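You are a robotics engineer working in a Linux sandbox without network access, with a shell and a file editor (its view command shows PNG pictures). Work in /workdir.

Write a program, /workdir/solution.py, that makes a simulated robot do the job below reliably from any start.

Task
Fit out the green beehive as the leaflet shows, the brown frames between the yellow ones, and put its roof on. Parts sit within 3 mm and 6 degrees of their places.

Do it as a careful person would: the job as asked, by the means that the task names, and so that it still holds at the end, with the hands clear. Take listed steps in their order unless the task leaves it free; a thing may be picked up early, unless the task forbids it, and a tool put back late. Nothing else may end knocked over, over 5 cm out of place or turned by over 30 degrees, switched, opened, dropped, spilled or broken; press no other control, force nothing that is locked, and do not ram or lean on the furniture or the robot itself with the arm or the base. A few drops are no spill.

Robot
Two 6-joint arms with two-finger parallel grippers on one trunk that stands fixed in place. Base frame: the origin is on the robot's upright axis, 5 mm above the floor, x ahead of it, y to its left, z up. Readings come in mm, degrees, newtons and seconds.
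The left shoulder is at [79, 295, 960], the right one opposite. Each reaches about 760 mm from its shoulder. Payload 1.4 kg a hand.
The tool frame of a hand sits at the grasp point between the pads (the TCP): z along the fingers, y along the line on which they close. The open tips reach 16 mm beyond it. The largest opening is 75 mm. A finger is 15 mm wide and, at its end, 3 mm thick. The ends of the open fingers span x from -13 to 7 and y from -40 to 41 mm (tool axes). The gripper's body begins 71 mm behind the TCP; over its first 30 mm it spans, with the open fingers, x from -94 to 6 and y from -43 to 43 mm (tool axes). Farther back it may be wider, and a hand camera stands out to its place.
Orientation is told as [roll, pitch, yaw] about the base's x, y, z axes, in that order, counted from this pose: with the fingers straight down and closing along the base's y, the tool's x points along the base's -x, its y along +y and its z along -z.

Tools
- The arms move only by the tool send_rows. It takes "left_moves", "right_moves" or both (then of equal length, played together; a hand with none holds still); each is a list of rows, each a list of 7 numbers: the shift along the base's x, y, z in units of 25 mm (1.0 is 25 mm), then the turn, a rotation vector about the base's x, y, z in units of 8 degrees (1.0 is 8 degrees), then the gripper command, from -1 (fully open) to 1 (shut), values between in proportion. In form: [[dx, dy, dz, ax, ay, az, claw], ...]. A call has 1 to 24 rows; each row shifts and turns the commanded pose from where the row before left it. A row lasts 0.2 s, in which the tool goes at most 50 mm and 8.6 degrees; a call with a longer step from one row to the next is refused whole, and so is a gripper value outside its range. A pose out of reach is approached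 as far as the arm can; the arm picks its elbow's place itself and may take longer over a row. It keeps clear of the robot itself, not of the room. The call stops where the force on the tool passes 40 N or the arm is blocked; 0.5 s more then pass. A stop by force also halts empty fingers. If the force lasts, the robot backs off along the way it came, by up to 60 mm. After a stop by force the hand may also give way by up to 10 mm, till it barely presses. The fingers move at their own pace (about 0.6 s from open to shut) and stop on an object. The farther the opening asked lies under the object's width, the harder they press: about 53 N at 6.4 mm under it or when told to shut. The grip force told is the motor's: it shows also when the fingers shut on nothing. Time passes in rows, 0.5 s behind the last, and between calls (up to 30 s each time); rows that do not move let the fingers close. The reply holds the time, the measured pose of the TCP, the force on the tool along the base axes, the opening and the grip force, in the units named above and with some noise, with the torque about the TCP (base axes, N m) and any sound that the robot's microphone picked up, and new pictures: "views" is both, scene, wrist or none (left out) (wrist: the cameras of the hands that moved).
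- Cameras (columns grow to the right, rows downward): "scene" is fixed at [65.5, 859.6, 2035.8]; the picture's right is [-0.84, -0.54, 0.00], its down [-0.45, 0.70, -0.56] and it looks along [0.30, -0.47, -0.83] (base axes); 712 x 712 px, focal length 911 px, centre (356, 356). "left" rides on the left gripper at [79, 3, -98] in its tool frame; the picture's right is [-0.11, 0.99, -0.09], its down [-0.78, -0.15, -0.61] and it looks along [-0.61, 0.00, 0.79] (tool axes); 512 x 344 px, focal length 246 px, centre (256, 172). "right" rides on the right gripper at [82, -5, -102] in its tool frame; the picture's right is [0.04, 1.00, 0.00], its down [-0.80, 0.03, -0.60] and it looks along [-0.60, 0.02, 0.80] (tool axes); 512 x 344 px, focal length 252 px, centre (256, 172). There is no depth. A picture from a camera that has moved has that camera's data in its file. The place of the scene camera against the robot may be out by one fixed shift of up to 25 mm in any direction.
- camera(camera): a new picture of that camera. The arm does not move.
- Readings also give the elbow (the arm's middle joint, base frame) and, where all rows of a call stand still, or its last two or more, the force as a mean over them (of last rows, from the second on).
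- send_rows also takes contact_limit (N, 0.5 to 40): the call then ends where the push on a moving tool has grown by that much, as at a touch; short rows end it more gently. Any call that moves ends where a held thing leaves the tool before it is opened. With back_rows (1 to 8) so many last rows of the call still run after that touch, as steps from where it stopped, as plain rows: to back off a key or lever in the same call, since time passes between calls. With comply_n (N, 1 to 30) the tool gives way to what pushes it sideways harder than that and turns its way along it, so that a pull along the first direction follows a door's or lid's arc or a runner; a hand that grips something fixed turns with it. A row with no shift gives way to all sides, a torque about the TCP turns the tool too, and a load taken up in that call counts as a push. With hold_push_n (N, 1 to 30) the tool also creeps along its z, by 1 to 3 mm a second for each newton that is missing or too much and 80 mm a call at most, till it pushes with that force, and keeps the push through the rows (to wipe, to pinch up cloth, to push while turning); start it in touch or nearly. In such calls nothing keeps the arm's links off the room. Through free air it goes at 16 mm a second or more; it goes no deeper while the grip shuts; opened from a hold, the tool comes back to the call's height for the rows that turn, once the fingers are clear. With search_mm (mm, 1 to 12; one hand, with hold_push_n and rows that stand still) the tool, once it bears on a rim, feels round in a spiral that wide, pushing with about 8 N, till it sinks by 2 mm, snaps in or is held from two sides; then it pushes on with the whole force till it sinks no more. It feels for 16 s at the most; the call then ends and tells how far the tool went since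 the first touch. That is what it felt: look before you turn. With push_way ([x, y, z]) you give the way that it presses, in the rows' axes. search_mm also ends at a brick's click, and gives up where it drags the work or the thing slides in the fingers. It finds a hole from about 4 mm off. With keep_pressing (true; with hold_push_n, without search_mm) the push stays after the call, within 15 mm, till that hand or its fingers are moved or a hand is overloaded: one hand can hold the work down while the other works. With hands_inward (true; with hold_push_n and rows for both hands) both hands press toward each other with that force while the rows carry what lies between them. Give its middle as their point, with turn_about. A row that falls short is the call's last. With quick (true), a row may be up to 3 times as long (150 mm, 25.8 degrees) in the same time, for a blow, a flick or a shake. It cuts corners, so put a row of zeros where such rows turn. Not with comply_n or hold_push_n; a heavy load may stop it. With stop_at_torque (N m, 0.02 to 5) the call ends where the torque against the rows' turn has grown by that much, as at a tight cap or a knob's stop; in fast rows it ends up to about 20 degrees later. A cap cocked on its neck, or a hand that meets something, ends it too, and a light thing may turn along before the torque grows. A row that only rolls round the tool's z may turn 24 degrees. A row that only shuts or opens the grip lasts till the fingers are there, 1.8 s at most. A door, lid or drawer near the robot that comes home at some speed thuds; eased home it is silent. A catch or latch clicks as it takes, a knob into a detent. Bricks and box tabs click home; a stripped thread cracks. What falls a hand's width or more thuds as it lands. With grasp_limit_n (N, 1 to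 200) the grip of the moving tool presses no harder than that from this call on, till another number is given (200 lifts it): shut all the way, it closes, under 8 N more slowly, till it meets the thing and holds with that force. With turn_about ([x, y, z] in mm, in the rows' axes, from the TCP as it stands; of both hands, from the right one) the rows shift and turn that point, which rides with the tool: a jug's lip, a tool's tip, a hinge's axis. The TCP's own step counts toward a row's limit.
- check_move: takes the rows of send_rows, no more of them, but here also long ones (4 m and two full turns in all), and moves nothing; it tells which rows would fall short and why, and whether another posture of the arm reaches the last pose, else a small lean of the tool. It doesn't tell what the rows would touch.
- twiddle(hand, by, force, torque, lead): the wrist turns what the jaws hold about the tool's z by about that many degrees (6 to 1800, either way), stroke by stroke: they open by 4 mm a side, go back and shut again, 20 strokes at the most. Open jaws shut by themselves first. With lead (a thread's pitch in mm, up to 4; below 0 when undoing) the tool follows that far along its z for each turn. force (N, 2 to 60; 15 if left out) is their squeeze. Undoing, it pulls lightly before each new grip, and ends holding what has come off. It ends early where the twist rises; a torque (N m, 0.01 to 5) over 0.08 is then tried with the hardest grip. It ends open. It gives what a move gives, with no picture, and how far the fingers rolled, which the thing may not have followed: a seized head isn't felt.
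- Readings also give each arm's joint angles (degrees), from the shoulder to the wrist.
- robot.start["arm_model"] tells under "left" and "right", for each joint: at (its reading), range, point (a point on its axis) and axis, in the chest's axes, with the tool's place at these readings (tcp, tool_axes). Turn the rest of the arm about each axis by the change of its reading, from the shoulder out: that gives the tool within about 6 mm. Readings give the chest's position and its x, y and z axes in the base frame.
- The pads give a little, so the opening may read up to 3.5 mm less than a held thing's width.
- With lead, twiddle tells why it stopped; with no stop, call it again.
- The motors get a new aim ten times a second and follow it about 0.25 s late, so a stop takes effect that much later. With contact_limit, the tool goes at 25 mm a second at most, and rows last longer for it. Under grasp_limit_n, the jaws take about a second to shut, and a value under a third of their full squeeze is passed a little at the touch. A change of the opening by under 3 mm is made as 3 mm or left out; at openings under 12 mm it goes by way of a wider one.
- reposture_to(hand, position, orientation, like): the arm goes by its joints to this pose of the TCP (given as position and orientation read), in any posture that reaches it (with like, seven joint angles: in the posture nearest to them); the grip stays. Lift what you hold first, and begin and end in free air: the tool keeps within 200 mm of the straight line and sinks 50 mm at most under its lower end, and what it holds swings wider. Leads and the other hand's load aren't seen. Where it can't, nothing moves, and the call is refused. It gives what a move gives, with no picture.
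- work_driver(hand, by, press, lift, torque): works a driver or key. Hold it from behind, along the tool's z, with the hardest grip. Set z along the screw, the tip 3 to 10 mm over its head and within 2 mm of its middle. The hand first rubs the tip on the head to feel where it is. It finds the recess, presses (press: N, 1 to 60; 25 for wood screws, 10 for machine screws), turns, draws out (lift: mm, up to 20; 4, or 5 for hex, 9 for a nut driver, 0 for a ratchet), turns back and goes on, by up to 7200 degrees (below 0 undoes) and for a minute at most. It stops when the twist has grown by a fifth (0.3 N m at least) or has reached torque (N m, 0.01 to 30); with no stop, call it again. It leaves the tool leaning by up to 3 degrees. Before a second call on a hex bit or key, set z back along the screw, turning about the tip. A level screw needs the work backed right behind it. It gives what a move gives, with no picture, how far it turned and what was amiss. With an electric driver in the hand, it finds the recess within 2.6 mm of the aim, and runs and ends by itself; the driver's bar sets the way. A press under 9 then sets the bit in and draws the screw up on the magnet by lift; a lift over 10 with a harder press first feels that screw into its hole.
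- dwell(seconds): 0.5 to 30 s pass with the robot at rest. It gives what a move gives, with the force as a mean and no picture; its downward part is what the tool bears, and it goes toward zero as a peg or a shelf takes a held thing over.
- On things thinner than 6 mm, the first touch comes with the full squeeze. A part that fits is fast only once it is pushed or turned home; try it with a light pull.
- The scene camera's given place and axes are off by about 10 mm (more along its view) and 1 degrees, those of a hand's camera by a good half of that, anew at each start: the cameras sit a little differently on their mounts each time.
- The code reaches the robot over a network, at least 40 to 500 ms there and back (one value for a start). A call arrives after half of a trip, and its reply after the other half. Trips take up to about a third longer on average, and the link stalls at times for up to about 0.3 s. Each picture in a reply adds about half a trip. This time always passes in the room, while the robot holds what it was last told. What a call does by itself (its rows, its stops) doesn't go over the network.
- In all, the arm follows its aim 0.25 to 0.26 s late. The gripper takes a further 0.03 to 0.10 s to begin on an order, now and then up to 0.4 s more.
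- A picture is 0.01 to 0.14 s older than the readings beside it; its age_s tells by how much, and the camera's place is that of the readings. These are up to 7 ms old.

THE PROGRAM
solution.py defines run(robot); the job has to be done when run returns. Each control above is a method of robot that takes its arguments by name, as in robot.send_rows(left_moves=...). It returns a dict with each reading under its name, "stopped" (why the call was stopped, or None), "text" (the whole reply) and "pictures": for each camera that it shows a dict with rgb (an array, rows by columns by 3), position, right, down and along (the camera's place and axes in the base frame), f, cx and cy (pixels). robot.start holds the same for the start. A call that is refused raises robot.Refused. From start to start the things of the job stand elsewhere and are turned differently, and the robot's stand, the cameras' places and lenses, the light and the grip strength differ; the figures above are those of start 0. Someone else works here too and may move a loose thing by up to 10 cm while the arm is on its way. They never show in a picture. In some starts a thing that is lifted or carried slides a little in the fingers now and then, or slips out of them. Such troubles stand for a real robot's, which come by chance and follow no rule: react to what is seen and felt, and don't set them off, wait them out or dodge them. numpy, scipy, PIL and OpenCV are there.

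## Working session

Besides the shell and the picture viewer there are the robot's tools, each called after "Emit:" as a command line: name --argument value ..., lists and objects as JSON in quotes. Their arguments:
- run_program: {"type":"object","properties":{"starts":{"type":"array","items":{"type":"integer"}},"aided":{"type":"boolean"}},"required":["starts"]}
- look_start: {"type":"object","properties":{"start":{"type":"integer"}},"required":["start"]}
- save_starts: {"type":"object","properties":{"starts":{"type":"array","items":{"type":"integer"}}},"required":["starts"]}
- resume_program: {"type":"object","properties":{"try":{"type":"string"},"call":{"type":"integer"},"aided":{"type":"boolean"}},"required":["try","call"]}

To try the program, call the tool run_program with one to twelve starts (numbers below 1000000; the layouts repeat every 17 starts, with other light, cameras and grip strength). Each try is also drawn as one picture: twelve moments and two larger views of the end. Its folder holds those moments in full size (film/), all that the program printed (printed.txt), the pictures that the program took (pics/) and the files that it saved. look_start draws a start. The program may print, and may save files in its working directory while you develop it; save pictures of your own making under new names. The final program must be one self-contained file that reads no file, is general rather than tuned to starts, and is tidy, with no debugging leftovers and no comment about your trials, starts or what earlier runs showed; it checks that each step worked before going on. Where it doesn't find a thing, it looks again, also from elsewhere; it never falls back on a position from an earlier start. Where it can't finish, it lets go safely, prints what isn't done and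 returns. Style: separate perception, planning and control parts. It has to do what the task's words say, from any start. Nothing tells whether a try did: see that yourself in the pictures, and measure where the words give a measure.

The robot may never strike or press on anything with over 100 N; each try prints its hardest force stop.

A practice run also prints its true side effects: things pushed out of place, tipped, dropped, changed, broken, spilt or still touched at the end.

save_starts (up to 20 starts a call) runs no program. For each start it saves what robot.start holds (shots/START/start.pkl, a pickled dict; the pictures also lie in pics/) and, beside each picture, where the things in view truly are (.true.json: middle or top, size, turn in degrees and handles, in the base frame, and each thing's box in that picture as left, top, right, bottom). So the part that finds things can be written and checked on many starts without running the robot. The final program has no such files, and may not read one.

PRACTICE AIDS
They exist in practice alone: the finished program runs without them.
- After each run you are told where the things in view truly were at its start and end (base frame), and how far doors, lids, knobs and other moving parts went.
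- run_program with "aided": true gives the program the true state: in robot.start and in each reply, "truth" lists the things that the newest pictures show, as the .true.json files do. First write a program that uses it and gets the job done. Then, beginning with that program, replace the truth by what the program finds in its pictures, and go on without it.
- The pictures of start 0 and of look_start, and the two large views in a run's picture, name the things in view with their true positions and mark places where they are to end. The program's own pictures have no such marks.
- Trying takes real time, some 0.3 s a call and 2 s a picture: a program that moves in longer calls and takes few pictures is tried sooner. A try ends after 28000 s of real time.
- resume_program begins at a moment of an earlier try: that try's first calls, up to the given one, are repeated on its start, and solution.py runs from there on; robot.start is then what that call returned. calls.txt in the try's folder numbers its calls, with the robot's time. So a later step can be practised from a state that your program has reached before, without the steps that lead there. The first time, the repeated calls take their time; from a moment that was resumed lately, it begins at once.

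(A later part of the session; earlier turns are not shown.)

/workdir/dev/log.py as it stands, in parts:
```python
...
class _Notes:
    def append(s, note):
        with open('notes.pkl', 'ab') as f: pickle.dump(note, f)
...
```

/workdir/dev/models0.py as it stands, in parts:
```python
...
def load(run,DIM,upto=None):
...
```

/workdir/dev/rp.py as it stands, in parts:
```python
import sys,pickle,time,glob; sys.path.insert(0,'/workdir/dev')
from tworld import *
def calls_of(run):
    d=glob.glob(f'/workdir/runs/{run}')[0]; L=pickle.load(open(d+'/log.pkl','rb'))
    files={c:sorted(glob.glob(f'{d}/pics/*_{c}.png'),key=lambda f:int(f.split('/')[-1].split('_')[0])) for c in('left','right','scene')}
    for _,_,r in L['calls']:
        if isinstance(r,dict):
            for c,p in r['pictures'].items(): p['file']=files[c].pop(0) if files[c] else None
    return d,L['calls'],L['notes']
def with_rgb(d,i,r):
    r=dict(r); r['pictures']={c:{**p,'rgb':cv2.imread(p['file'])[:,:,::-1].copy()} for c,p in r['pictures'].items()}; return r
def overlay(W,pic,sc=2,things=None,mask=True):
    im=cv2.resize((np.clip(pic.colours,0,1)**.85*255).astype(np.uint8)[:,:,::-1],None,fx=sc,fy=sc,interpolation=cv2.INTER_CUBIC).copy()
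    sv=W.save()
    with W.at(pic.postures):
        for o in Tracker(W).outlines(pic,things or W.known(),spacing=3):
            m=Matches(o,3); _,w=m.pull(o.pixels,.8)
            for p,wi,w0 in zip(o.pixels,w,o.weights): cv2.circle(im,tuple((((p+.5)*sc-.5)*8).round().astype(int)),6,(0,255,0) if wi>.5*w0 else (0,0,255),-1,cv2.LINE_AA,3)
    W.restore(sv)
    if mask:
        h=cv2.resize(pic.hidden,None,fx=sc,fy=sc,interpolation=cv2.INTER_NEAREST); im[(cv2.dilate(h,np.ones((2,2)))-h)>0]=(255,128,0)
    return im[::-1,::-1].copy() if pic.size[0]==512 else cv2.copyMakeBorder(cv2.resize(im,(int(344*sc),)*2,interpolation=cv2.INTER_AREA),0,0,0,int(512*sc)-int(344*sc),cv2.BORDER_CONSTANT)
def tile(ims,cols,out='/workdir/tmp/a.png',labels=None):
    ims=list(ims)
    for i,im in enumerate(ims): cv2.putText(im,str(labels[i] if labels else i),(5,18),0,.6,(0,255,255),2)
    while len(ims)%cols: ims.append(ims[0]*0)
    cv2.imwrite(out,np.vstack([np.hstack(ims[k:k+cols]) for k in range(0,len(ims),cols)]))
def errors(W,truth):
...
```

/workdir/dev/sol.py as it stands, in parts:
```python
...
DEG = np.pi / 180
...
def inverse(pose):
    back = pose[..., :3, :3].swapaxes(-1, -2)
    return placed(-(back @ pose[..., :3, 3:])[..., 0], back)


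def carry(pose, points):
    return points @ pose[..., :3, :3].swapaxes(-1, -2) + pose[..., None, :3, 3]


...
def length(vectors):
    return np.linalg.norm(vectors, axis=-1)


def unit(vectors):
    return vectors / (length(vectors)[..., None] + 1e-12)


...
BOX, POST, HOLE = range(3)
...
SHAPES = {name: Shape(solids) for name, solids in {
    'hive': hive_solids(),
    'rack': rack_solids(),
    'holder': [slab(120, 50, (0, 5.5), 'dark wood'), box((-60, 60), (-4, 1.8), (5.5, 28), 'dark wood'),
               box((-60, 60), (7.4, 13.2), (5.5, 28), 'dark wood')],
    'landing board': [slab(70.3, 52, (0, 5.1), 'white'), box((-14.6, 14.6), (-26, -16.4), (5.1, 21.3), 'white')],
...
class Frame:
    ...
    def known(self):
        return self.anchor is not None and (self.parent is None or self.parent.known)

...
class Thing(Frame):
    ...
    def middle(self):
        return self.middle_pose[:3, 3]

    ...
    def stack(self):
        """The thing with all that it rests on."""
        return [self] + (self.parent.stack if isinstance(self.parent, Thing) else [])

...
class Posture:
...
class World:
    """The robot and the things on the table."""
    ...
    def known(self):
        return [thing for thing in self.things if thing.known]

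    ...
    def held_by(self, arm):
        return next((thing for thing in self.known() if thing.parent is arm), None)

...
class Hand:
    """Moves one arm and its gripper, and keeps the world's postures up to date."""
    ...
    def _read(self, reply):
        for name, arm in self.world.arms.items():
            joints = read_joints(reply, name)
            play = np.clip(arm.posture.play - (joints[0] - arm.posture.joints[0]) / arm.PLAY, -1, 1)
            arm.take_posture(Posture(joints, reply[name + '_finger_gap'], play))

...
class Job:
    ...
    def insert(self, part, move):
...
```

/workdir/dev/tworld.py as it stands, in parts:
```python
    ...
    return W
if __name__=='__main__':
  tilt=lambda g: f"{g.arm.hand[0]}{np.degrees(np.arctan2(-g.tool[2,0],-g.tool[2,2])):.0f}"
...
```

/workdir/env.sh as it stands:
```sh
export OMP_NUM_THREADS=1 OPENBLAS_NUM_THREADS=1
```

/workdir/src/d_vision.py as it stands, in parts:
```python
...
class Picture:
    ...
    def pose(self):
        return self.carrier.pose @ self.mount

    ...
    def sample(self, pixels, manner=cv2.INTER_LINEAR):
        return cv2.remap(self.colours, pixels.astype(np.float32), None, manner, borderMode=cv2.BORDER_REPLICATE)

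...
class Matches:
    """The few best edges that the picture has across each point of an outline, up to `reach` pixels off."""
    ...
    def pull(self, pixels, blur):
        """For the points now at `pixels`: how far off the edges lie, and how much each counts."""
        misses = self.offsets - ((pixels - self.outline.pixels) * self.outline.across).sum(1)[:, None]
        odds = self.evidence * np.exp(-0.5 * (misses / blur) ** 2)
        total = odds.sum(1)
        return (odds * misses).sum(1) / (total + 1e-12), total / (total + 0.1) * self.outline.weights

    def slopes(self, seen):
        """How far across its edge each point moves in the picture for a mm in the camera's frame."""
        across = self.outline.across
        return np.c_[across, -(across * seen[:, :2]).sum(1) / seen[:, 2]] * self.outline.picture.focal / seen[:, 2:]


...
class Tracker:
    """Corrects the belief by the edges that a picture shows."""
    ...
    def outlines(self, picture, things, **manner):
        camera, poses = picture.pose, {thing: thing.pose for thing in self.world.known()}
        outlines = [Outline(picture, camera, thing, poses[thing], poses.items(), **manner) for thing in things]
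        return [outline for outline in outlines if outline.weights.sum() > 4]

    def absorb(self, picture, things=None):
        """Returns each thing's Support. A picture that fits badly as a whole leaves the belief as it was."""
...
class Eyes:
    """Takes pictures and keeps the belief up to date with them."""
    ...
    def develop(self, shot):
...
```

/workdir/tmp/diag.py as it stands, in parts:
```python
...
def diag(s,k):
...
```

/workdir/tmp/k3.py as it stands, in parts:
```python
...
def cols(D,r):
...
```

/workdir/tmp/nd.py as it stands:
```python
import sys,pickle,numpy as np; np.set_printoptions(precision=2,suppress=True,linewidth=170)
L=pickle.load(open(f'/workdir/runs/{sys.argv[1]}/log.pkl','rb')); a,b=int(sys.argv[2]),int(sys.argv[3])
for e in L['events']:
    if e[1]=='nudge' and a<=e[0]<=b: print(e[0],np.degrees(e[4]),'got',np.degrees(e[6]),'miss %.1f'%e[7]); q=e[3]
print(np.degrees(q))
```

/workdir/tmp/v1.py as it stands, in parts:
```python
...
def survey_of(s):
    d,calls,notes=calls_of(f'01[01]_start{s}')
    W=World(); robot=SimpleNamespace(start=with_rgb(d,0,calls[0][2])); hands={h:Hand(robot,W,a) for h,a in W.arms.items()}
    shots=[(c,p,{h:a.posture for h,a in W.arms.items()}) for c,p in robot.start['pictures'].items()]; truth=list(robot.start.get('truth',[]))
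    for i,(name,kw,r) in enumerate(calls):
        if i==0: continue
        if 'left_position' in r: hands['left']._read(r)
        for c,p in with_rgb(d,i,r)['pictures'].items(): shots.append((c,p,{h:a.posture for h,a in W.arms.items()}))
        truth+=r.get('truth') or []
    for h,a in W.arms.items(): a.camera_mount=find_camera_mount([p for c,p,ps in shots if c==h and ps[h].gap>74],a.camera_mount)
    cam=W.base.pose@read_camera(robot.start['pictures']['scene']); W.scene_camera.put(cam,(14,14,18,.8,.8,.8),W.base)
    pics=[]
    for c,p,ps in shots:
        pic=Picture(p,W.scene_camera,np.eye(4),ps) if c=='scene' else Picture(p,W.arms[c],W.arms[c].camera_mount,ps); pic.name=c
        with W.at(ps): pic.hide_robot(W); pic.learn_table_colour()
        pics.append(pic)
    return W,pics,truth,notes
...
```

```bash
cd /workdir && sed -n 2,16p runs/012_start4/trace.txt | cut -c1-130; echo; grep -n "SEATED landing" -A26 runs/012_start10/trace.txt | cut -c1-140; echo;  grep -n "SEATED landing" -A32 runs/012_start7/trace.txt | cut -c1-140
```

```text
43 MOVE ('landing board', 'r32 w30 [0.0 -21.3 17.8]', 0.8, 'seat') cpu 33 sim 75 wall 156
59    before grasp [1.4 0.4 0.2 0.5 -2.2 -0.4] gap 52.0 holde:0.42/109 landi:0.69/82
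62    lifted [0.6 0.1 -0.2 0.2 -3.1 -1.1] gap 29.8 holde:0.47/94 landi:0.72/72
71     hover 32.8 aim [0. 0.] [1.3 0.2 37.3] [-0.1 0.1 -0.2] max 37.5 hive:0.75/386 landi:0.76/64
80     lined [ 0.1 -0.1] [1.4 -3.0 38.4] [1.6 0.4 0.0] max 38.7 
82     stroke [0.4 -0.4 34.2] [3.0 0.5 0.1] max 34.8 hive:0.74/423 landi:0.78/76
84     hover 32.8 aim [-0.1  0.1] [0.9 0.7 36.9] [0.2 0.1 -0.3] max 37.1 hive:0.76/385 landi:0.76/64
93     lined [-0.2  0. ] [1.1 -3.1 38.7] [1.9 -0.1 0.9] max 39.6 
95     stroke [0.6 -0.8 34.9] [3.1 0.1 0.8] max 36.0 hive:0.73/410 landi:0.79/76
97     hover 32.8 aim [0.4 0.3] [1.2 0.1 38.1] [-0.0 -0.1 0.1] max 38.2 hive:0.75/380 landi:0.76/66
101     lined [0.6 0.5] [1.9 -2.6 38.6] [1.5 -0.2 0.6] max 39.2 
103     stroke [0.8 -0.3 34.8] [2.9 0.1 0.5] max 35.6 hive:0.72/415 landi:0.79/78
105     hover 32.8 aim [ 0.  -0.9] [0.3 0.8 37.0] [0.1 0.3 -0.1] max 37.1 hive:0.76/382 landi:0.76/64
114     lined [ 0.4 -0.8] [1.8 -4.1 38.9] [2.5 0.6 0.2] max 39.5 
116     stroke [0.1 -1.4 34.9] [3.7 0.8 0.3] max 35.8 hive:0.74/413 landi:0.80/76

56:261   SEATED landing board [-0.2 -1.2 -0.0 0.6 -0.1 -0.2] hive:0.78/442 landi:0.83/66
57-261 MOVE ('entrance slide', 'l40 w14 [0.0 -14.2 52.9]', 2.3, 'seat') cpu 49 sim 368 wall 400
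58-273    before grasp [-0.6 -0.4 0.8 0.2 -0.2 -0.2] gap 35.5 holde:0.79/230 entra:0.77/30
59-276    lifted [-0.4 -0.2 0.2 0.3 -1.9 0.2] gap 13.3 entra:0.82/54
60-284     hover 38.6 aim [0.  0.5] [-1.3 -1.1 42.2] [-0.4 0.0 0.1] max 42.3 hive:0.82/853 entra:0.84/60
61-293     lined [-1.4 -1.7] [-0.9 -0.9 42.0] [-0.2 -0.5 0.7] max 42.2 
62-295     stroke [-0.5 -1.8 35.7] [-0.9 -0.2 0.7] max 36.0 hive:0.80/654 entra:0.82/57
63-298     home [0.2 -0.9 1.2] [-0.3 0.3 -0.1] max 1.3 hive:0.80/569 entra:0.72/30
64-302   SEATED entrance slide [-0.1 -2.0 0.4 0.2 0.3 -0.1] hive:0.81/723 entra:0.71/47
65-302 MOVE ('vent slide', 'l40 w14 [0.0 -14.2 52.9]', 2.3, 'seat') cpu 53 sim 425 wall 456
66-319    before grasp [-0.0 -0.2 -0.6 1.0 0.2 0.1] gap 35.4 holde:0.80/227 vent :0.69/28
67-322    lifted [0.9 -0.0 -0.5 0.4 -1.7 0.0] gap 13.3 vent :0.77/58
68-330     hover 38.6 aim [0.  0.5] [-0.8 -1.9 36.5] [-0.8 0.5 -0.2] max 36.8 hive:0.76/528 vent :0.79/58
69-339     lined [-2.9 -4. ] [-2.4 -3.4 41.4] [-2.3 1.7 -0.7] max 42.5 
70-341     stroke [-1.1 -4.1 37.4] [-2.7 1.7 -0.7] max 38.5 hive:0.82/568 vent :0.79/59
71-343     hover 38.6 aim [0.  0.5] [-0.3 -2.4 36.5] [-0.9 0.6 -0.2] max 36.9 hive:0.79/519 vent :0.81/55
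72-352     lined [-3.6 -5.2] [-3.0 -4.5 42.0] [-3.7 3.0 -0.9] max 43.8 
73-354     stroke [-3.1 -5.5 39.6] [-4.0 3.1 -0.9] max 41.5 hive:0.83/559 vent :0.79/59
74-356     hover 38.6 aim [0.  0.5] [-0.4 -2.2 36.0] [-0.7 0.6 -0.3] max 36.4 hive:0.76/523 vent :0.79/58
75-365     lined [-2.6 -4.3] [-1.8 -3.4 42.5] [-1.8 1.4 -0.5] max 43.4 
76-367     stroke [-1.1 -3.7 36.6] [-2.3 1.4 -0.8] max 37.6 hive:0.81/520 vent :0.79/60
77-369     hover 38.6 aim [0.  0.5] [-0.7 -2.5 36.6] [-1.0 0.5 -0.1] max 37.0 hive:0.78/520 vent :0.79/59
78-378     lined [-2.7 -4.4] [-1.8 -3.3 43.6] [-3.8 2.8 -0.4] max 45.3 
79-380     stroke [-2.4 -6.1 37.6] [-4.3 3.1 -0.5] max 39.6 hive:0.82/577 vent :0.79/59
80-381     caught [-3.6 -5.8 37.5] [-1.7 1.2 -0.0] max 38.3 hive:0.82/577 vent :0.79/59
81-382 SETBACK the vent slide catches on something
82-382 MOVE ('vent slide', 'l39 w14 [0.1 -12.9 52.2]', 3.4, 'seat') cpu 59 sim 525 wall 552

50:240   SEATED landing board [0.7 -0.9 -0.0 0.4 0.2 0.5] hive:0.83/429 landi:0.81/58
51-240 MOVE ('entrance slide', 'l40 w14 [0.0 -14.6 54.3]', 2.0, 'seat') cpu 49 sim 350 wall 381
52-250 shifted? holder 2 True [-0.  0.  0.]
53-253    before grasp [-0.3 -0.2 -0.4 -0.2 0.3 0.8] gap 35.5 holde:0.56/120 entra:0.68/20
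54-256    lifted [-0.9 -0.1 -0.6 -0.1 0.6 0.1] gap 13.7 holde:0.47/214 entra:0.82/52
55-264     hover 39.7 aim [0.  0.5] [0.8 -0.5 44.9] [0.0 0.0 0.1] max 44.9 hive:0.82/645 entra:0.84/58
56-273     lined [-1.  -1.6] [-0.3 -0.4 44.3] [0.0 0.7 -1.1] max 44.6 
57-275     stroke [-0.6 -2.0 37.2] [-0.5 1.0 -1.2] max 37.7 hive:0.81/563 entra:0.84/54
58-278     home [-0.2 -1.2 1.0] [-0.6 0.2 -0.0] max 1.2 hive:0.81/540 entra:0.73/30
59-282   SEATED entrance slide [-0.3 -1.6 0.3 -0.3 0.2 0.1] hive:0.81/530 entra:0.76/20
60-282 MOVE ('vent slide', 'l40 w14 [0.0 -14.6 54.3]', 2.0, 'seat') cpu 57 sim 412 wall 445
61-295 shifted? holder 2 True [0. 1. 0.]
62-296    before grasp [0.1 -0.1 1.2 0.1 -0.9 -0.8] gap 35.9 holde:0.50/135 vent :0.73/23
63-299    lifted [-0.3 0.1 0.8 0.3 -1.7 -0.6] gap 13.7 vent :0.83/50
64-309     hover 39.7 aim [0.  0.5] [0.5 -0.6 44.8] [0.2 -0.2 -0.3] max 44.9 hive:0.82/496 vent :0.82/56
65-318     lined [-1.2 -1.6] [-0.6 -0.9 43.2] [-0.6 0.8 -0.8] max 43.7 
66-320     stroke [-0.8 -2.7 37.1] [-0.9 1.0 -0.8] max 37.7 hive:0.83/521 vent :0.80/54
67-322     hover 39.7 aim [0.  0.5] [0.7 -1.7 38.4] [-0.2 0.2 -0.2] max 38.6 hive:0.82/535 vent :0.81/54
68-331     lined [-1.6 -2.4] [-0.9 -1.6 43.7] [-0.7 1.3 -1.1] max 44.3 
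69-333     stroke [-0.8 -2.6 37.2] [-1.1 1.5 -1.1] max 38.0 hive:0.82/513 vent :0.81/54
70-335     hover 39.7 aim [0.  0.5] [0.5 -2.1 39.9] [-0.4 0.4 -0.1] max 40.1 hive:0.82/518 vent :0.81/56
71-344     lined [-2.6 -3.5] [-2.0 -2.8 42.9] [-1.4 2.1 -1.2] max 44.0 
72-346     stroke [-1.5 -3.2 39.0] [-1.7 2.3 -1.2] max 40.3 hive:0.82/496 vent :0.81/56
73-348     hover 39.7 aim [0.  0.5] [1.5 -1.9 41.4] [-0.3 0.1 -0.2] max 41.5 hive:0.82/499 vent :0.80/56
74-357     lined [-2.2 -3.2] [-1.6 -2.5 43.3] [-1.5 1.9 -1.1] max 44.3 
75-359     stroke [-0.8 -3.6 37.6] [-1.8 2.1 -1.1] max 38.8 hive:0.82/496 vent :0.81/54
76-361     hover 39.7 aim [0.  0.5] [0.2 -1.9 39.8] [-0.5 0.4 -0.3] max 40.0 hive:0.82/516 vent :0.80/56
77-370     lined [-1.  -2.5] [-0.6 -2.1 41.8] [-0.9 0.9 -0.3] max 42.3 
78-372     stroke [-0.6 -2.4 37.0] [-1.1 1.1 -0.3] max 37.7 hive:0.82/518 vent :0.81/54
79-373     caught [0.8 -1.3 26.7] [0.0 -0.2 -0.2] max 26.7 hive:0.82/518 vent :0.81/54
80-374 SETBACK the vent slide catches on something
81-374 MOVE ('vent slide', 'l37 w15 [-0.0 -13.6 54.8]', 5.0, 'seat') cpu 65 sim 540 wall 570
82-379     hover 39.7 aim [0.  0.5] [-0.6 -1.3 47.2] [-0.1 -0.2 -0.1] max 47.3 hive:0.82/494 vent :0.82/56
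```

```bash
cd /workdir && cat > dev/st.py <<'E'
import sys,zlib,functools; sys.path.insert(0,'/workdir/dev')
from rp import *
@functools.cache
def load_run(run):
    d=glob.glob(f'/workdir/runs/{run}')[0]; L=pickle.load(open(d+'/log.pkl','rb')); notes={}
    files={c:sorted(glob.glob(f'{d}/pics/*_{c}.png'),key=lambda f:int(f.split('/')[-1].split('_')[0])) for c in('left','right','scene')}
    for _,_,r in L['calls']:
        if isinstance(r,dict):
            for c,p in r['pictures'].items(): p['file']=files[c].pop(0) if files[c] else None
    with open(d+'/notes.pkl','rb') as f:
        while True:
            try: n=pickle.load(f)
            except EOFError: break
            notes[n[0]]=n
    return d,L['calls'],notes,L['events']
def world_from(st):
    W=World(); n=len(st['mean']); W.belief.mean=st['mean'].copy(); c=np.zeros((n,n)); c[np.triu_indices(n)]=st['cov']; W.belief.cov=c+c.T-np.diag(np.diag(c))
    for t,(name,p,a,m) in zip(W.things,st['things']): t.name,t.anchor,t.misses=name,a,m; t.parent=None if p is None else W.arms[p] if isinstance(p,str) else W.things[p]
    W.table=st['table']; W.scene_camera.anchor=st['scene']; W.scene_camera.parent=W.base
    for h,(j,g,p,m) in st['arms'].items(): W.arms[h].posture=Posture(j,g,p); W.arms[h].camera_mount=m
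    return W
def picture_at(W,run,i):
    d,calls,notes,_=load_run(run); c,p=next(iter(with_rgb(d,i,calls[i][2])['pictures'].items()))
    E=Eyes.__new__(Eyes); E.world=W
    return E.develop({**p,'camera':c,'postures':{h:a.posture for h,a in W.arms.items()}})
def state(run,i,after=True):
    d,calls,notes,_=load_run(run); i=max(k for k in notes if k<=i); _,cam,st,mean=notes[i]
    W=world_from(pickle.loads(zlib.decompress(st))); pic=picture_at(W,run,i)
    if after: W.belief.mean=mean.copy()
    return W,pic,calls[i][2].get('truth')
if __name__=='__main__':
    sc=float(sys.argv[1]); ims=[]
    for a in sys.argv[2:]:
        run,i=a.split(':'); W,pic,_=state(run.replace('_','_start'),int(i)); ims.append(overlay(W,pic,sc,mask=False))
    tile(ims,max(1,min(len(ims),int(1600/512/sc))),labels=sys.argv[2:])
E
python dev/st.py 1.5 012_10:295 012_10:302 012_10:330 012_10:140 012_4:82 012_9:87
```

```text
(no output)
```

View /workdir/tmp/a.png

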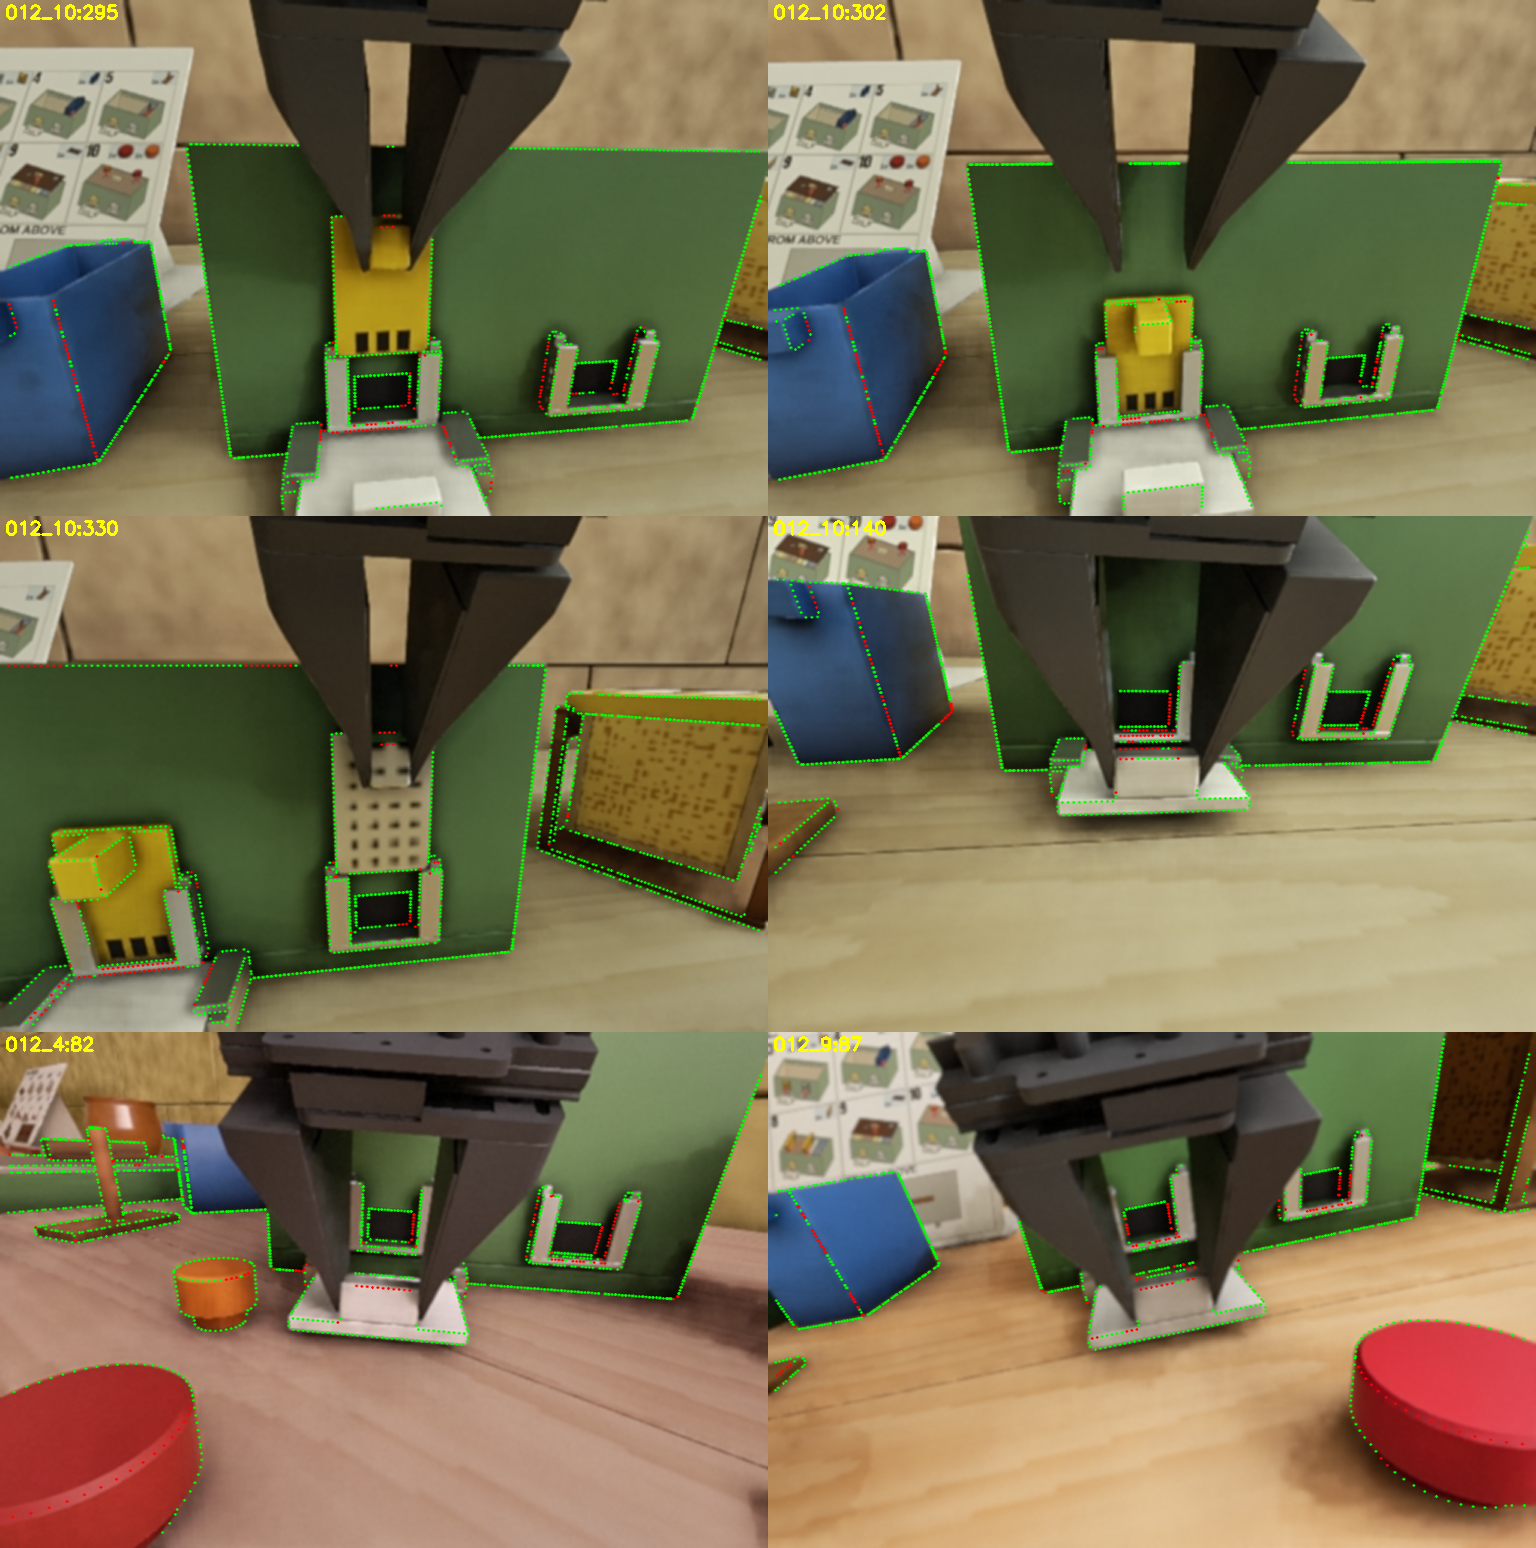

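```bash
cd /workdir && cat > tmp/jc.py <<'E'
import sys,pickle,numpy as np; np.set_printoptions(precision=2,suppress=True,linewidth=170)
F=pickle.load(open('/workdir/tmp/fr.pkl','rb')); run=sys.argv[1].replace('_','_start')
for f in F:
    if f['run']==run and int(sys.argv[2])<=f['i']<=int(sys.argv[3]): print(f['i'],'n' if f['nudge'] else len(f['c']),'dq',f['q1']-f['q0'],'q-c',f['q1']-f['c'][-1],f['f']); q=f['q1']
print(q)
E
python tmp/jc.py 012_10 323 343; python tmp/nd.py 012_start10 331 339; python tmp/jc.py 012_10 135 142
```

```text
324 22 dq [-19.07  39.4  -90.63  50.58   4.72  15.09] q-c [ 0.11 -0.34 -0.18  0.13 -0.27 -0.24] [-1.6, 1.4, -1.8]
327 8 dq [-0.3  18.04 -6.97 -4.69  3.22  0.19] q-c [ 0.13 -1.49  1.45  0.87 -0.93 -0.1 ] [-1.3, 2.3, 0.1]
329 6 dq [-0.12  0.14  4.47 -4.82  0.68  0.24] q-c [-0.01  1.36 -0.61  1.04 -0.39 -0.15] [1.7, -1.9, 0.1]
331 n dq [ 0.12 -0.08 -0.43  0.38 -0.19 -0.82] q-c [-0.11  0.88  0.66  0.74  0.03  0.6 ] [-1.3, 0.7, -0.5]
332 n dq [ 0.04 -0.04 -0.59  0.72  0.07  0.51] q-c [-0.19 -0.1   0.49  1.08 -0.52 -0.07] [-0.8, -1.0, 0.3]
333 n dq [-0.01  0.39 -0.73  0.68 -0.16 -0.49] q-c [-0.23 -0.83  0.76  1.04  0.06  0.8 ] [-3.3, 2.8, -0.7]
334 n dq [-0.03  0.04 -0.08  0.1   0.18  0.41] q-c [-0.26 -1.14  1.4   0.46 -0.47 -0.26] [-3.1, 3.2, 0.1]
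335 n dq [-0.02  0.51 -1.09  0.89 -0.18 -0.5 ] q-c [-0.25 -0.83  0.63  1.25  0.04  0.5 ] [-3.6, 3.2, -1.2]
336 n dq [ 0.03  0.41 -0.8   0.74  0.12  0.77] q-c [-0.2  -0.82  0.78  1.09 -0.48  0.02] [-5.6, 5.6, -0.1]
337 n dq [ 0.02  0.42 -0.98  0.83 -0.12 -0.49] q-c [-0.21 -0.88  0.83  1.18  0.1   0.81] [-3.4, 4.0, -0.5]
338 n dq [ 0.01  0.51 -1.12  0.98 -0.07 -0.38] q-c [-0.22 -0.9   0.82  1.33  0.14  0.74] [-2.8, 3.5, -1.0]
339 n dq [-0.    0.1  -0.19  0.11  0.08  0.39] q-c [-0.23 -1.34  1.76  0.46 -0.51 -0.45] [-2.0, 2.3, 0.1]
340 5 dq [-0.01  0.74 -0.48  0.2  -0.2   0.18] q-c [-0.24 -0.91 -0.43  0.54  0.02  0.51] [0.2, -0.4, 0.5]
342 6 dq [-0.   -2.77  6.01 -5.3   0.47  0.43] q-c [-0.26  1.6  -1.18  1.55 -0.39 -0.11] [1.9, -2.7, 0.5]
[-53.87  56.13  53.53  33.31  25.29  34.52]
331 [ 0.   -0.32 -0.64  0.    0.   -0.72] got [ 0.12 -0.08 -0.43  0.38 -0.19 -0.82] miss 3.4
332 [ 0.    0.   -0.64  0.    0.31  0.54] got [ 0.04 -0.04 -0.59  0.72  0.07  0.51] miss 4.6
333 [ 0.    0.46 -1.03  0.    0.   -0.6 ] got [-0.01  0.39 -0.73  0.68 -0.16 -0.49] miss 5.5
334 [ 0.    0.42 -1.04  0.    0.37  0.63] got [-0.03  0.04 -0.08  0.1   0.18  0.41] miss 6.8
335 [ 0.    0.48 -1.17  0.    0.   -0.3 ] got [-0.02  0.51 -1.09  0.89 -0.18 -0.5 ] miss 6.2
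336 [ 0.    0.46 -1.13  0.    0.32  0.71] got [ 0.03  0.41 -0.8   0.74  0.12  0.77] miss 7.1
337 [ 0.    0.54 -1.35  0.    0.   -0.6 ] got [ 0.02  0.42 -0.98  0.83 -0.12 -0.49] miss 6.9
338 [ 0.    0.65 -1.5   0.    0.   -0.42] got [ 0.01  0.51 -1.12  0.98 -0.07 -0.38] miss 7.8
339 [ 0.    0.68 -1.51  0.    0.32  0.8 ] got [-0.    0.1  -0.19  0.11  0.08  0.39] miss 8.9
[-53.85  58.06  48.19  38.31  24.93  33.51]
135 5 dq [ 0.76 -0.1   0.03 -1.76  0.01  0.  ] q-c [-0.31 -0.02  0.29  1.21 -0.01  0.07] [-1.4, 1.3, 0.2]
137 8 dq [  1.85   5.61 -11.4    8.19  -1.35  -1.97] q-c [-0.45 -0.96  0.79  0.71 -0.05  0.24] [-5.0, 2.6, 0.5]
139 6 dq [ 0.32  1.41 -2.64  1.19 -0.17 -0.51] q-c [-0.49 -1.02  0.76  0.68 -0.95  0.12] [-3.7, 3.1, -0.7]
141 6 dq [ 0.49  1.89 -3.77  2.09 -0.59 -0.5 ] q-c [-0.55 -1.14  0.83  0.87 -0.7   0.29] [-3.8, 2.5, 1.0]
[-44.1   46.72  88.5   14.19  15.82  29.12]
```

```bash
cd /workdir && cat > tmp/bias.py <<'E'
import sys; sys.path.insert(0,'/workdir/dev')
from st import *
for d in sorted(glob.glob('/workdir/runs/'+sys.argv[1])):
    run=d.split('/')[-1]
    if not os.path.exists(d+'/notes.pkl'): continue
    _,calls,notes,ev=load_run(run); R={}
    idx={e[0] for e in ev if e[1].startswith(('hover','stroke','home'))}
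    for i in sorted(idx&set(notes)):
        st=pickle.loads(zlib.decompress(notes[i][2])); W=world_from(st); W.belief.mean=notes[i][3]; tr=calls[i][2].get('truth') or []
        E={e[0]:e[1] for e in errors(W,tr) if not isinstance(e,str)}
        held=[t for t in W.known() if isinstance(t.parent,ArmModel)]
        if held and held[0].name in E and 'hive' in E:
            hs=[t for t in tr if t['name']=='hive box'][0]['size'][0]/246
            R.setdefault(held[0].name,[]).append(np.r_[(E[held[0].name]-E['hive'])@W['hive'].pose[:3,:3],E['hive']@W['hive'].pose[:3,:3],100*(W['hive'].scale/hs-1)])
    for n,v in R.items(): print(run,n.ljust(14),len(v),'first',v[0][:3],'mean',np.mean(v,0),'sd',np.std(v,0)[:3])
E
python tmp/bias.py '012_*'; python - <<'E'
import json,glob,numpy as np
S={}
for s in range(37):
    T={}
    for f in glob.glob(f'/workdir/shots/{s}/pics/*.true.json'):
        for t in json.load(open(f))['things']: T[t['name']]=t
    if 'hive box' in T and 'hive roof' in T:
        sc=(T['hive box']['size'][0]/246+T['hive roof']['size'][0]/262.5)/2
        for n,t in T.items(): S.setdefault(n,[]).append(np.array(t['size'])/sc)
for n,v in S.items(): print(n,len(v),np.mean(v,0).round(2),np.std(v,0).round(2))
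E
```

```text
012_start1 landing board  40 first [0.84 0.01 0.7 ] mean [ 0.28 -0.39  0.68 -1.34  1.43 -1.52 -0.24] sd [0.48 0.88 0.39]
012_start10 landing board  30 first [-1.09 -1.69  0.67] mean [-0.28 -1.2   0.22 -2.36  0.87 -2.68  0.6 ] sd [0.33 0.5  0.32]
012_start10 entrance slide 3 first [-0.79 -0.27  0.6 ] mean [-0.7  -0.61  0.42 -1.85  0.54 -2.01  0.48] sd [0.34 0.31 0.23]
012_start10 vent slide     38 first [-0.24 -1.44  0.92] mean [ 0.03 -1.24  0.78 -2.86  0.5  -1.34  0.28] sd [0.42 0.55 0.32]
012_start4 landing board  90 first [-1.35 -0.89 -0.07] mean [ 0.03  0.08 -0.31  7.78 -4.    0.34  0.08] sd [0.6  0.64 0.54]
012_start7 landing board  26 first [ 0.28 -0.12  0.95] mean [ 0.02 -0.03  0.5  -5.43  2.96 -1.8  -0.02] sd [0.34 0.64 0.31]
012_start7 entrance slide 3 first [ 0.08 -0.04  0.74] mean [ 0.03 -0.25  0.87 -5.63  2.3  -1.82 -0.03] sd [0.05 0.21 0.12]
012_start7 vent slide     100 first [-0.27 -0.27  0.62] mean [ 0.12 -0.66  0.64 -5.3   2.14 -0.81 -0.27] sd [0.37 0.44 0.31]
012_start8 landing board  105 first [ 0.29 -0.98  0.61] mean [ 0.31 -1.96  0.86 -3.25  0.16 -3.24 -0.21] sd [0.36 0.44 0.29]
012_start9 landing board  108 first [-0.55 -1.69  0.8 ] mean [-0.58 -1.    0.35 -0.26 -0.55 -1.36 -0.01] sd [0.42 0.48 0.28]
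hive box 37 [245.73 172.49 143.39] [0.22 0.32 0.25]
honey frame 37 [ 18.13 124.28 106.28] [0.3  0.3  0.26]
brood frame 37 [ 18.13 124.28 106.28] [0.3  0.3  0.26]
queen excluder 37 [ 12.05 124.28 117.36] [0.29 0.3  0.26]
syrup feeder 37 [ 48.33 124.28  84.28] [0.2  0.3  0.31]
cork float 37 [39.12 92.21 76.16] [0.27 0.29 0.29]
crown board 37 [229.63 124.28  25.97] [0.35 0.3  0.29]
cell plug 37 [31.11 31.11 24.88] [0.32 0.32 0.24]
feed bung 37 [40.05 40.05 24.88] [0.25 0.25 0.24]
hive roof 37 [262.79 157.62  62.19] [0.23 0.27 0.27]
entrance slide 37 [40.05 23.95 60.17] [0.25 0.28 0.27]
vent slide 37 [40.05 23.95 60.17] [0.25 0.28 0.27]
landing board 37 [70.15 52.27 22.03] [0.36 0.23 0.32]
slide holder 17 [119.45  49.77  28.46] [5.86 2.33 1.32]
frame rest 20 [194.56 128.37 117.36] [0.28 0.3  0.23]
```

```bash
cd /workdir && cat > tmp/crop.py <<'E'
import sys; sys.path.insert(0,'/workdir/dev')
from st import *
# args: zoom w h  run:call:x:y (centre in the rotated picture, original px)
z,w,h=map(int,sys.argv[1:4]); ims=[]
for a in sys.argv[4:]:
    run,i,x,y,*ov=a.split(':'); W,pic,_=state(run.replace('_','_start'),int(i)); x,y=int(x),int(y)
    if ov: im=overlay(W,pic,z,mask=False)
    else:
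        d,calls,notes,_=load_run(run.replace('_','_start')); i=max(k for k in notes if k<=int(i)); im=cv2.resize(cv2.imread(next(iter(calls[i][2]['pictures'].values()))['file'])[::-1,::-1],None,fx=z,fy=z,interpolation=cv2.INTER_CUBIC)
    x0,y0=np.clip(x-w//2,0,512-w),np.clip(y-h//2,0,344-h); ims.append(im[y0*z:(y0+h)*z,x0*z:(x0+w)*z].copy())
tile(ims,max(1,min(len(ims),1600//(w*z))),labels=sys.argv[4:])
E
python tmp/crop.py 5 150 150 012_10:302:256:268 012_10:330:90:275
```

```text
(no output)
```

View /workdir/tmp/a.png

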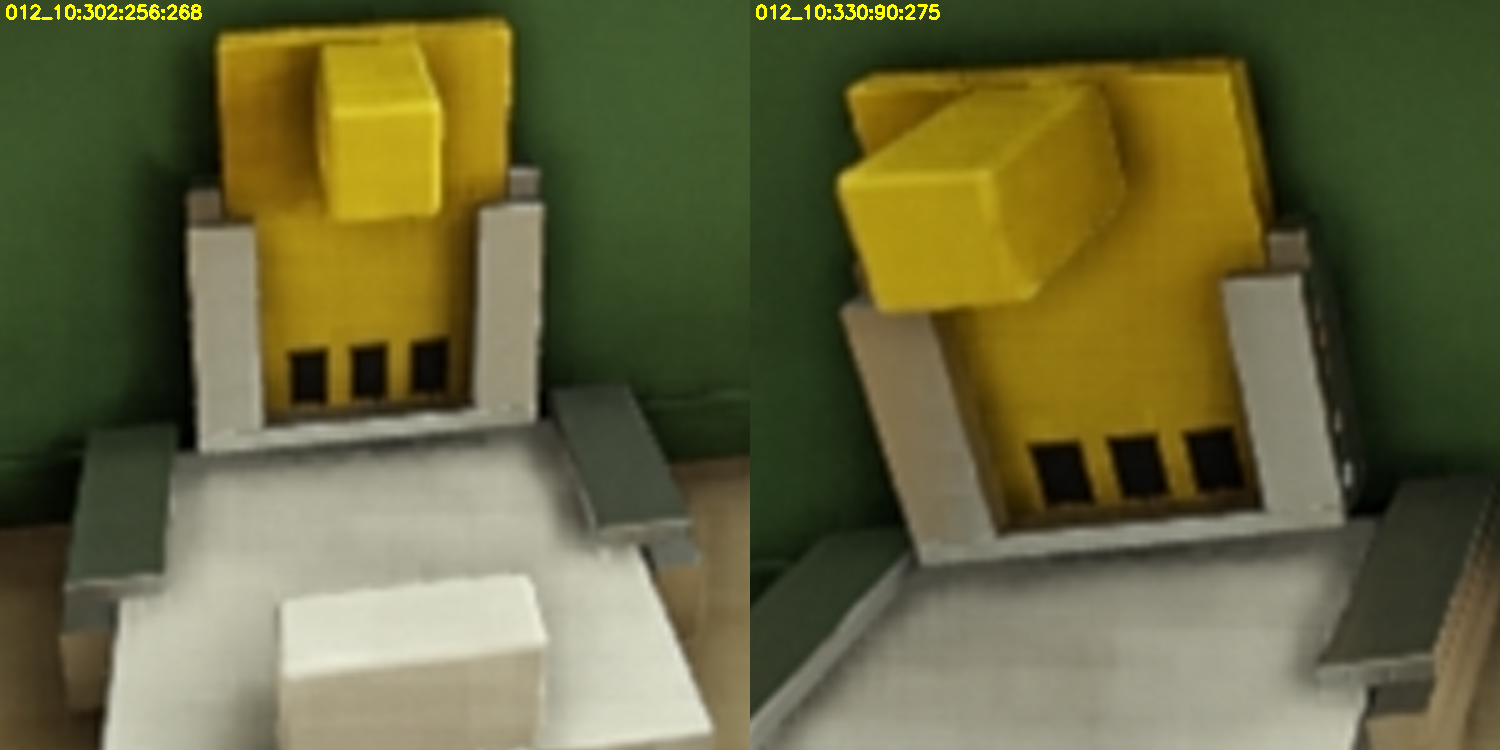

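```bash
cd /workdir && cat > dev/ba2.py <<'E'
"""shape calibration: python dev/ba2.py collect GLOB | solve [fix] names..."""
import sys; sys.path.insert(0,'/workdir/dev')
from st import *
import scipy.sparse as sp, scipy.sparse.linalg as sl
NOM={'hive':(245,172,143),'honey frame':(18,124,106),'brood frame':(18,124,106),'excluder':(12,124,117),'feeder':(48,124,84),'float':(39,92,76),'crown board':(229,124,26),'cell plug':(31,31,25),'feed bung':(40,40,25),'roof':(262,157,62),'entrance slide':(40,24,60),'vent slide':(40,24,60),'landing board':(70,52,22),'rack':(194,128,117)}
def true_scale(calls):
    T={NAMES.get(t['name'],t['name']):t for c in calls[:60] if isinstance(c[2],dict) for t in c[2].get('truth') or []}
    a=np.array([T[n]['size'] for n in NOM if n in T]).ravel(); b=np.array([NOM[n] for n in NOM if n in T]).ravel(); return a@b/(b@b)
def rows_of(W,pic,run,i,epochs):
    out=[]; view=inverse(pic.pose)
    for o in Tracker(W).outlines(pic,W.known(),spacing=3):
        m=Matches(o,3); miss,w=m.pull(o.pixels,1.); t=o.thing
        if w.sum()<.55*o.weights.sum() or length(t.middle-pic.pose[:3,3])>450: continue
        T=view@t.pose; seen=carry(T,o.points*t.scale); sc=m.slopes(seen); k=w>.2
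        b=[pic.sample((o.pixels+s*2*o.across)[None])[0].mean(1) for s in(-1,1)]
        j=W.things.index(t); e=epochs.get(j)
        if e is None or isinstance(t.parent,ArmModel) or e[2]!=(t.parent is None) or length(carry(t.pose,t.corners)-carry(e[1],t.corners)).max()>(3 if t.name!='hive' else 99) or (t.stack[-1].name=='hive' and epochs.get('touched')): e=epochs[j]=(i,t.pose,t.parent is None)
        out.append(dict(run=run,i=i,name=t.name,key=(run,j,e[0]),flat=t.parent is None and 'slide' not in t.name,tilt=np.r_[t.pose[2,3],t.pose[2,:2]],scale=t.scale,p=o.points[k],seen=seen[k],sc=sc[k],st=sc[k]@T[:3,:3],miss=miss[k],w=w[k],pol=((b[1]-b[0])/(b[1]+b[0]+.05))[k]))
    return out
if sys.argv[1]=='collect':
  for d in sorted(sum([glob.glob('/workdir/runs/'+g) for g in sys.argv[2:]],[])):
    run=d.split('/')[-1]; _,calls,notes,ev=load_run(run); rows=[]; ep={}
    W,_,_=state(run,min(notes),False); T=Tracker(W); H=Hand.__new__(Hand); H.world=W
    for i,(n,kw,r) in enumerate(calls[:43]):
        if 'left_position' in r: H._read(r)
        elif n=='camera':
            pic=picture_at(W,run,i); T.absorb(pic); rows+=rows_of(W,pic,run,i,ep)
    seen=[]; touch=min([e[0] for e in ev if e[1].startswith('hover')]+[1e9])
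    for i in sorted(notes):
        if notes[i][1]=='scene': continue
        W=world_from(pickle.loads(zlib.decompress(notes[i][2]))); a=W.arms[notes[i][1]]; h=W.held_by(a); sig=np.r_[a.posture.joints,W.things.index(h) if h else -1]
        if any(np.abs(sig-s).max()<4*DEG for s in seen): continue
        seen.append(sig); W,pic,_=state(run,i); ep['touched']=i>touch; rows+=rows_of(W,pic,run,i,ep)
    pickle.dump((true_scale(calls) if calls[0][2].get('truth') else None,rows),open(f'/workdir/tmp/ba2_{run}.pkl','wb')); print(run,len(seen),len(rows),flush=True)
else:
    fix='fix' in sys.argv; cols={}; prior=[]; I=[];J=[];V=[];Yv=[];Wt=[]; n=0
    def col(key,sd,mean=0):
        if key not in cols: cols[key]=len(cols); prior.append((sd,mean))
        return cols[key]
    def put(c,v,k=slice(None)): idx=(n+np.arange(len(r['miss'])))[k]; I.append(idx); J.append(np.full(len(idx),c)); V.append(v[k])
    kind=lambda nm:'honey frame' if 'frame' in nm else 'vent slide' if 'slide' in nm else nm
    for f in glob.glob('/workdir/tmp/ba2_*.pkl'):
        ts,rows=pickle.load(open(f,'rb'))
        for r in rows:
            nm=kind(r['name']); S=SHAPES[nm]; p=r['p']; st=r['st']; y=r['miss'].copy()
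            Jc=np.c_[r['sc'],np.cross(r['seen'],r['sc'])]; Jt=np.c_[st,np.cross(p*r['scale'],st)]
            z,a,b=r['tilt']
            for k in range(6):
                put(col((r['run'],r['i'],'c',k),10 if k<3 else .05),Jc[:,k])
                if not(r['flat'] and k in(2,3,4)): put(col((r['key'],k),10 if k<3 else .05),Jt[:,k]); put(col((r['key'],r['i'],k),.25 if k<3 else .002),Jt[:,k])
            if r['flat']: y-=Jt[:,2:5]@[-z,-b,a]
            ds=(st*p).sum(1)
            if nm=='holder' or ts is None: put(col((r['run'],nm=='holder','s'),.05),ds); y-=ds*(1-r['scale'])
            else: y-=ds*(ts-r['scale'])
            for ax in range(3):
                for v in np.unique(np.abs(np.r_[S.low[:,ax],S.high[:,ax]]).round(2)):
                    k=np.abs(np.abs(p[:,ax])-v)<1e-6
                    if k.any() and v>0:
                        sd,mean=1.,0
                        if fix and nm in NOM and not(nm=='feeder' and ax==0):
                            if ax==2 and abs(v-S.bounds[1,2])<.01: sd,mean=.002,NOM[nm][2]-v
                            elif ax<2 and abs(v-S.bounds[1,ax])<.01 and abs(S.middle[ax])<.01: sd,mean=.002,NOM[nm][ax]/2-v
                        put(col((nm,ax,v),sd,mean),st[:,ax]*np.sign(p[:,ax])*r['scale'],k)
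            out=np.zeros_like(p); cnt=np.zeros(len(p))
            for kd,lo,hi in zip(S.kind,S.low,S.high):
                ins=((p>lo-1e-6)&(p<hi+1e-6)).all(1); o=(np.abs(p-hi)<1e-6)*1.-(np.abs(p-lo)<1e-6)
                if kd!=BOX:
                    c=(lo+hi)[:2]/2; R=(hi-lo)[0]/2; on=ins&(np.abs(length(p[:,:2]-c)-R)<1e-4); o[:,:2]=unit(p[:,:2]-c)
                    if on.any():
                        put(col((nm,3,round(R,2)),*((.002,NOM[nm][0]/2-R) if fix and abs(R-S.bounds[1,0])<.01 else (1,))),(st[:,:2]*o[:,:2]).sum(1),on)
                        if kd==HOLE:
                            for ax in(0,1): put(col((nm,4+ax,round(R,2)),1),st[:,ax],on)
                    k=on&(o[:,2]!=0)&(kd==POST); e=np.c_[(st*o)[:,:2].sum(1),(st*o)[:,2],0*cnt]
                else: k=ins&(np.abs(o).sum(1)==2); e=st*o
                out[k]=e[k]
            sil=(out.min(1)>=0)|(out.max(1)<=0)
            put(col((nm,9,0),.5,.5),-sil*np.sign(out.sum(1))*(np.abs(out).sum(1)-length(out)))
            put(col(('pol',0,0),1),r['pol']); put(col(('pol',1,r['run']),.1),r['pol'])
            Yv.append(y); Wt.append(r['w']); n+=len(y)
    A=sp.csr_matrix((np.concatenate(V),(np.concatenate(I),np.concatenate(J))),shape=(n,len(cols))); y=np.concatenate(Yv); w0=np.concatenate(Wt); sd,mean=np.array(prior).T; w=w0
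    for it in range(4):
        Hs=(A.T@sp.diags(w)@A+sp.diags(sd**-2)).tocsc(); x=sl.splu(Hs,permc_spec='MMD_AT_PLUS_A',diag_pivot_thresh=0).solve(A.T@(w*y)+mean/sd**2); res=y-A@x; w=w0/(1+(res/.5)**2)
    print(n,len(cols),'mad',1.48*np.median(np.abs(res)),'pol',[round(x[c],2) for k,c in cols.items() if k[0]=='pol']); cnt=np.asarray((A!=0).T@w).ravel()
    for nm in dict.fromkeys(map(kind,SHAPES)):
        if len(sys.argv)>3 and not any(a in nm for a in sys.argv[3:]): continue
        print(nm,' | '.join('xyzrXY   b'[ax]+' '+' '.join(f'{k[2]:g}>{k[2]*(ax<4)+x[c]:.2f}'+'?'*int(cnt[c]<150) for k,c in sorted((k,c) for k,c in cols.items() if k[0]==nm and k[1]==ax)) for ax in(0,1,2,3,4,5,9) if any(k[:2]==(nm,ax) for k in cols)))
E
. ./env.sh; (python dev/ba2.py collect '012_start[0-4]' 012_start10 & python dev/ba2.py collect '012_start[7-9]'; wait); time python dev/ba2.py solve free
```

```text
012_start0 2 78
012_start7 40 411
012_start1 25 280
012_start8 8 118
012_start9 8 155
012_start10 44 379
012_start2 1 96
012_start4 16 176Traceback (most recent call last):
  File "/workdir/dev/ba2.py", line 77, in <module>
    put(col((nm,9,0),.5,.5),-sil*np.sign(out.sum(1))*(np.abs(out).sum(1)-length(out)))
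                            ^^^^
TypeError: The numpy boolean negative, the `-` operator, is not supported, use the `~` operator or the logical_not function instead.

real	0m0.421s
user	0m0.369s
sys	0m0.044s
```

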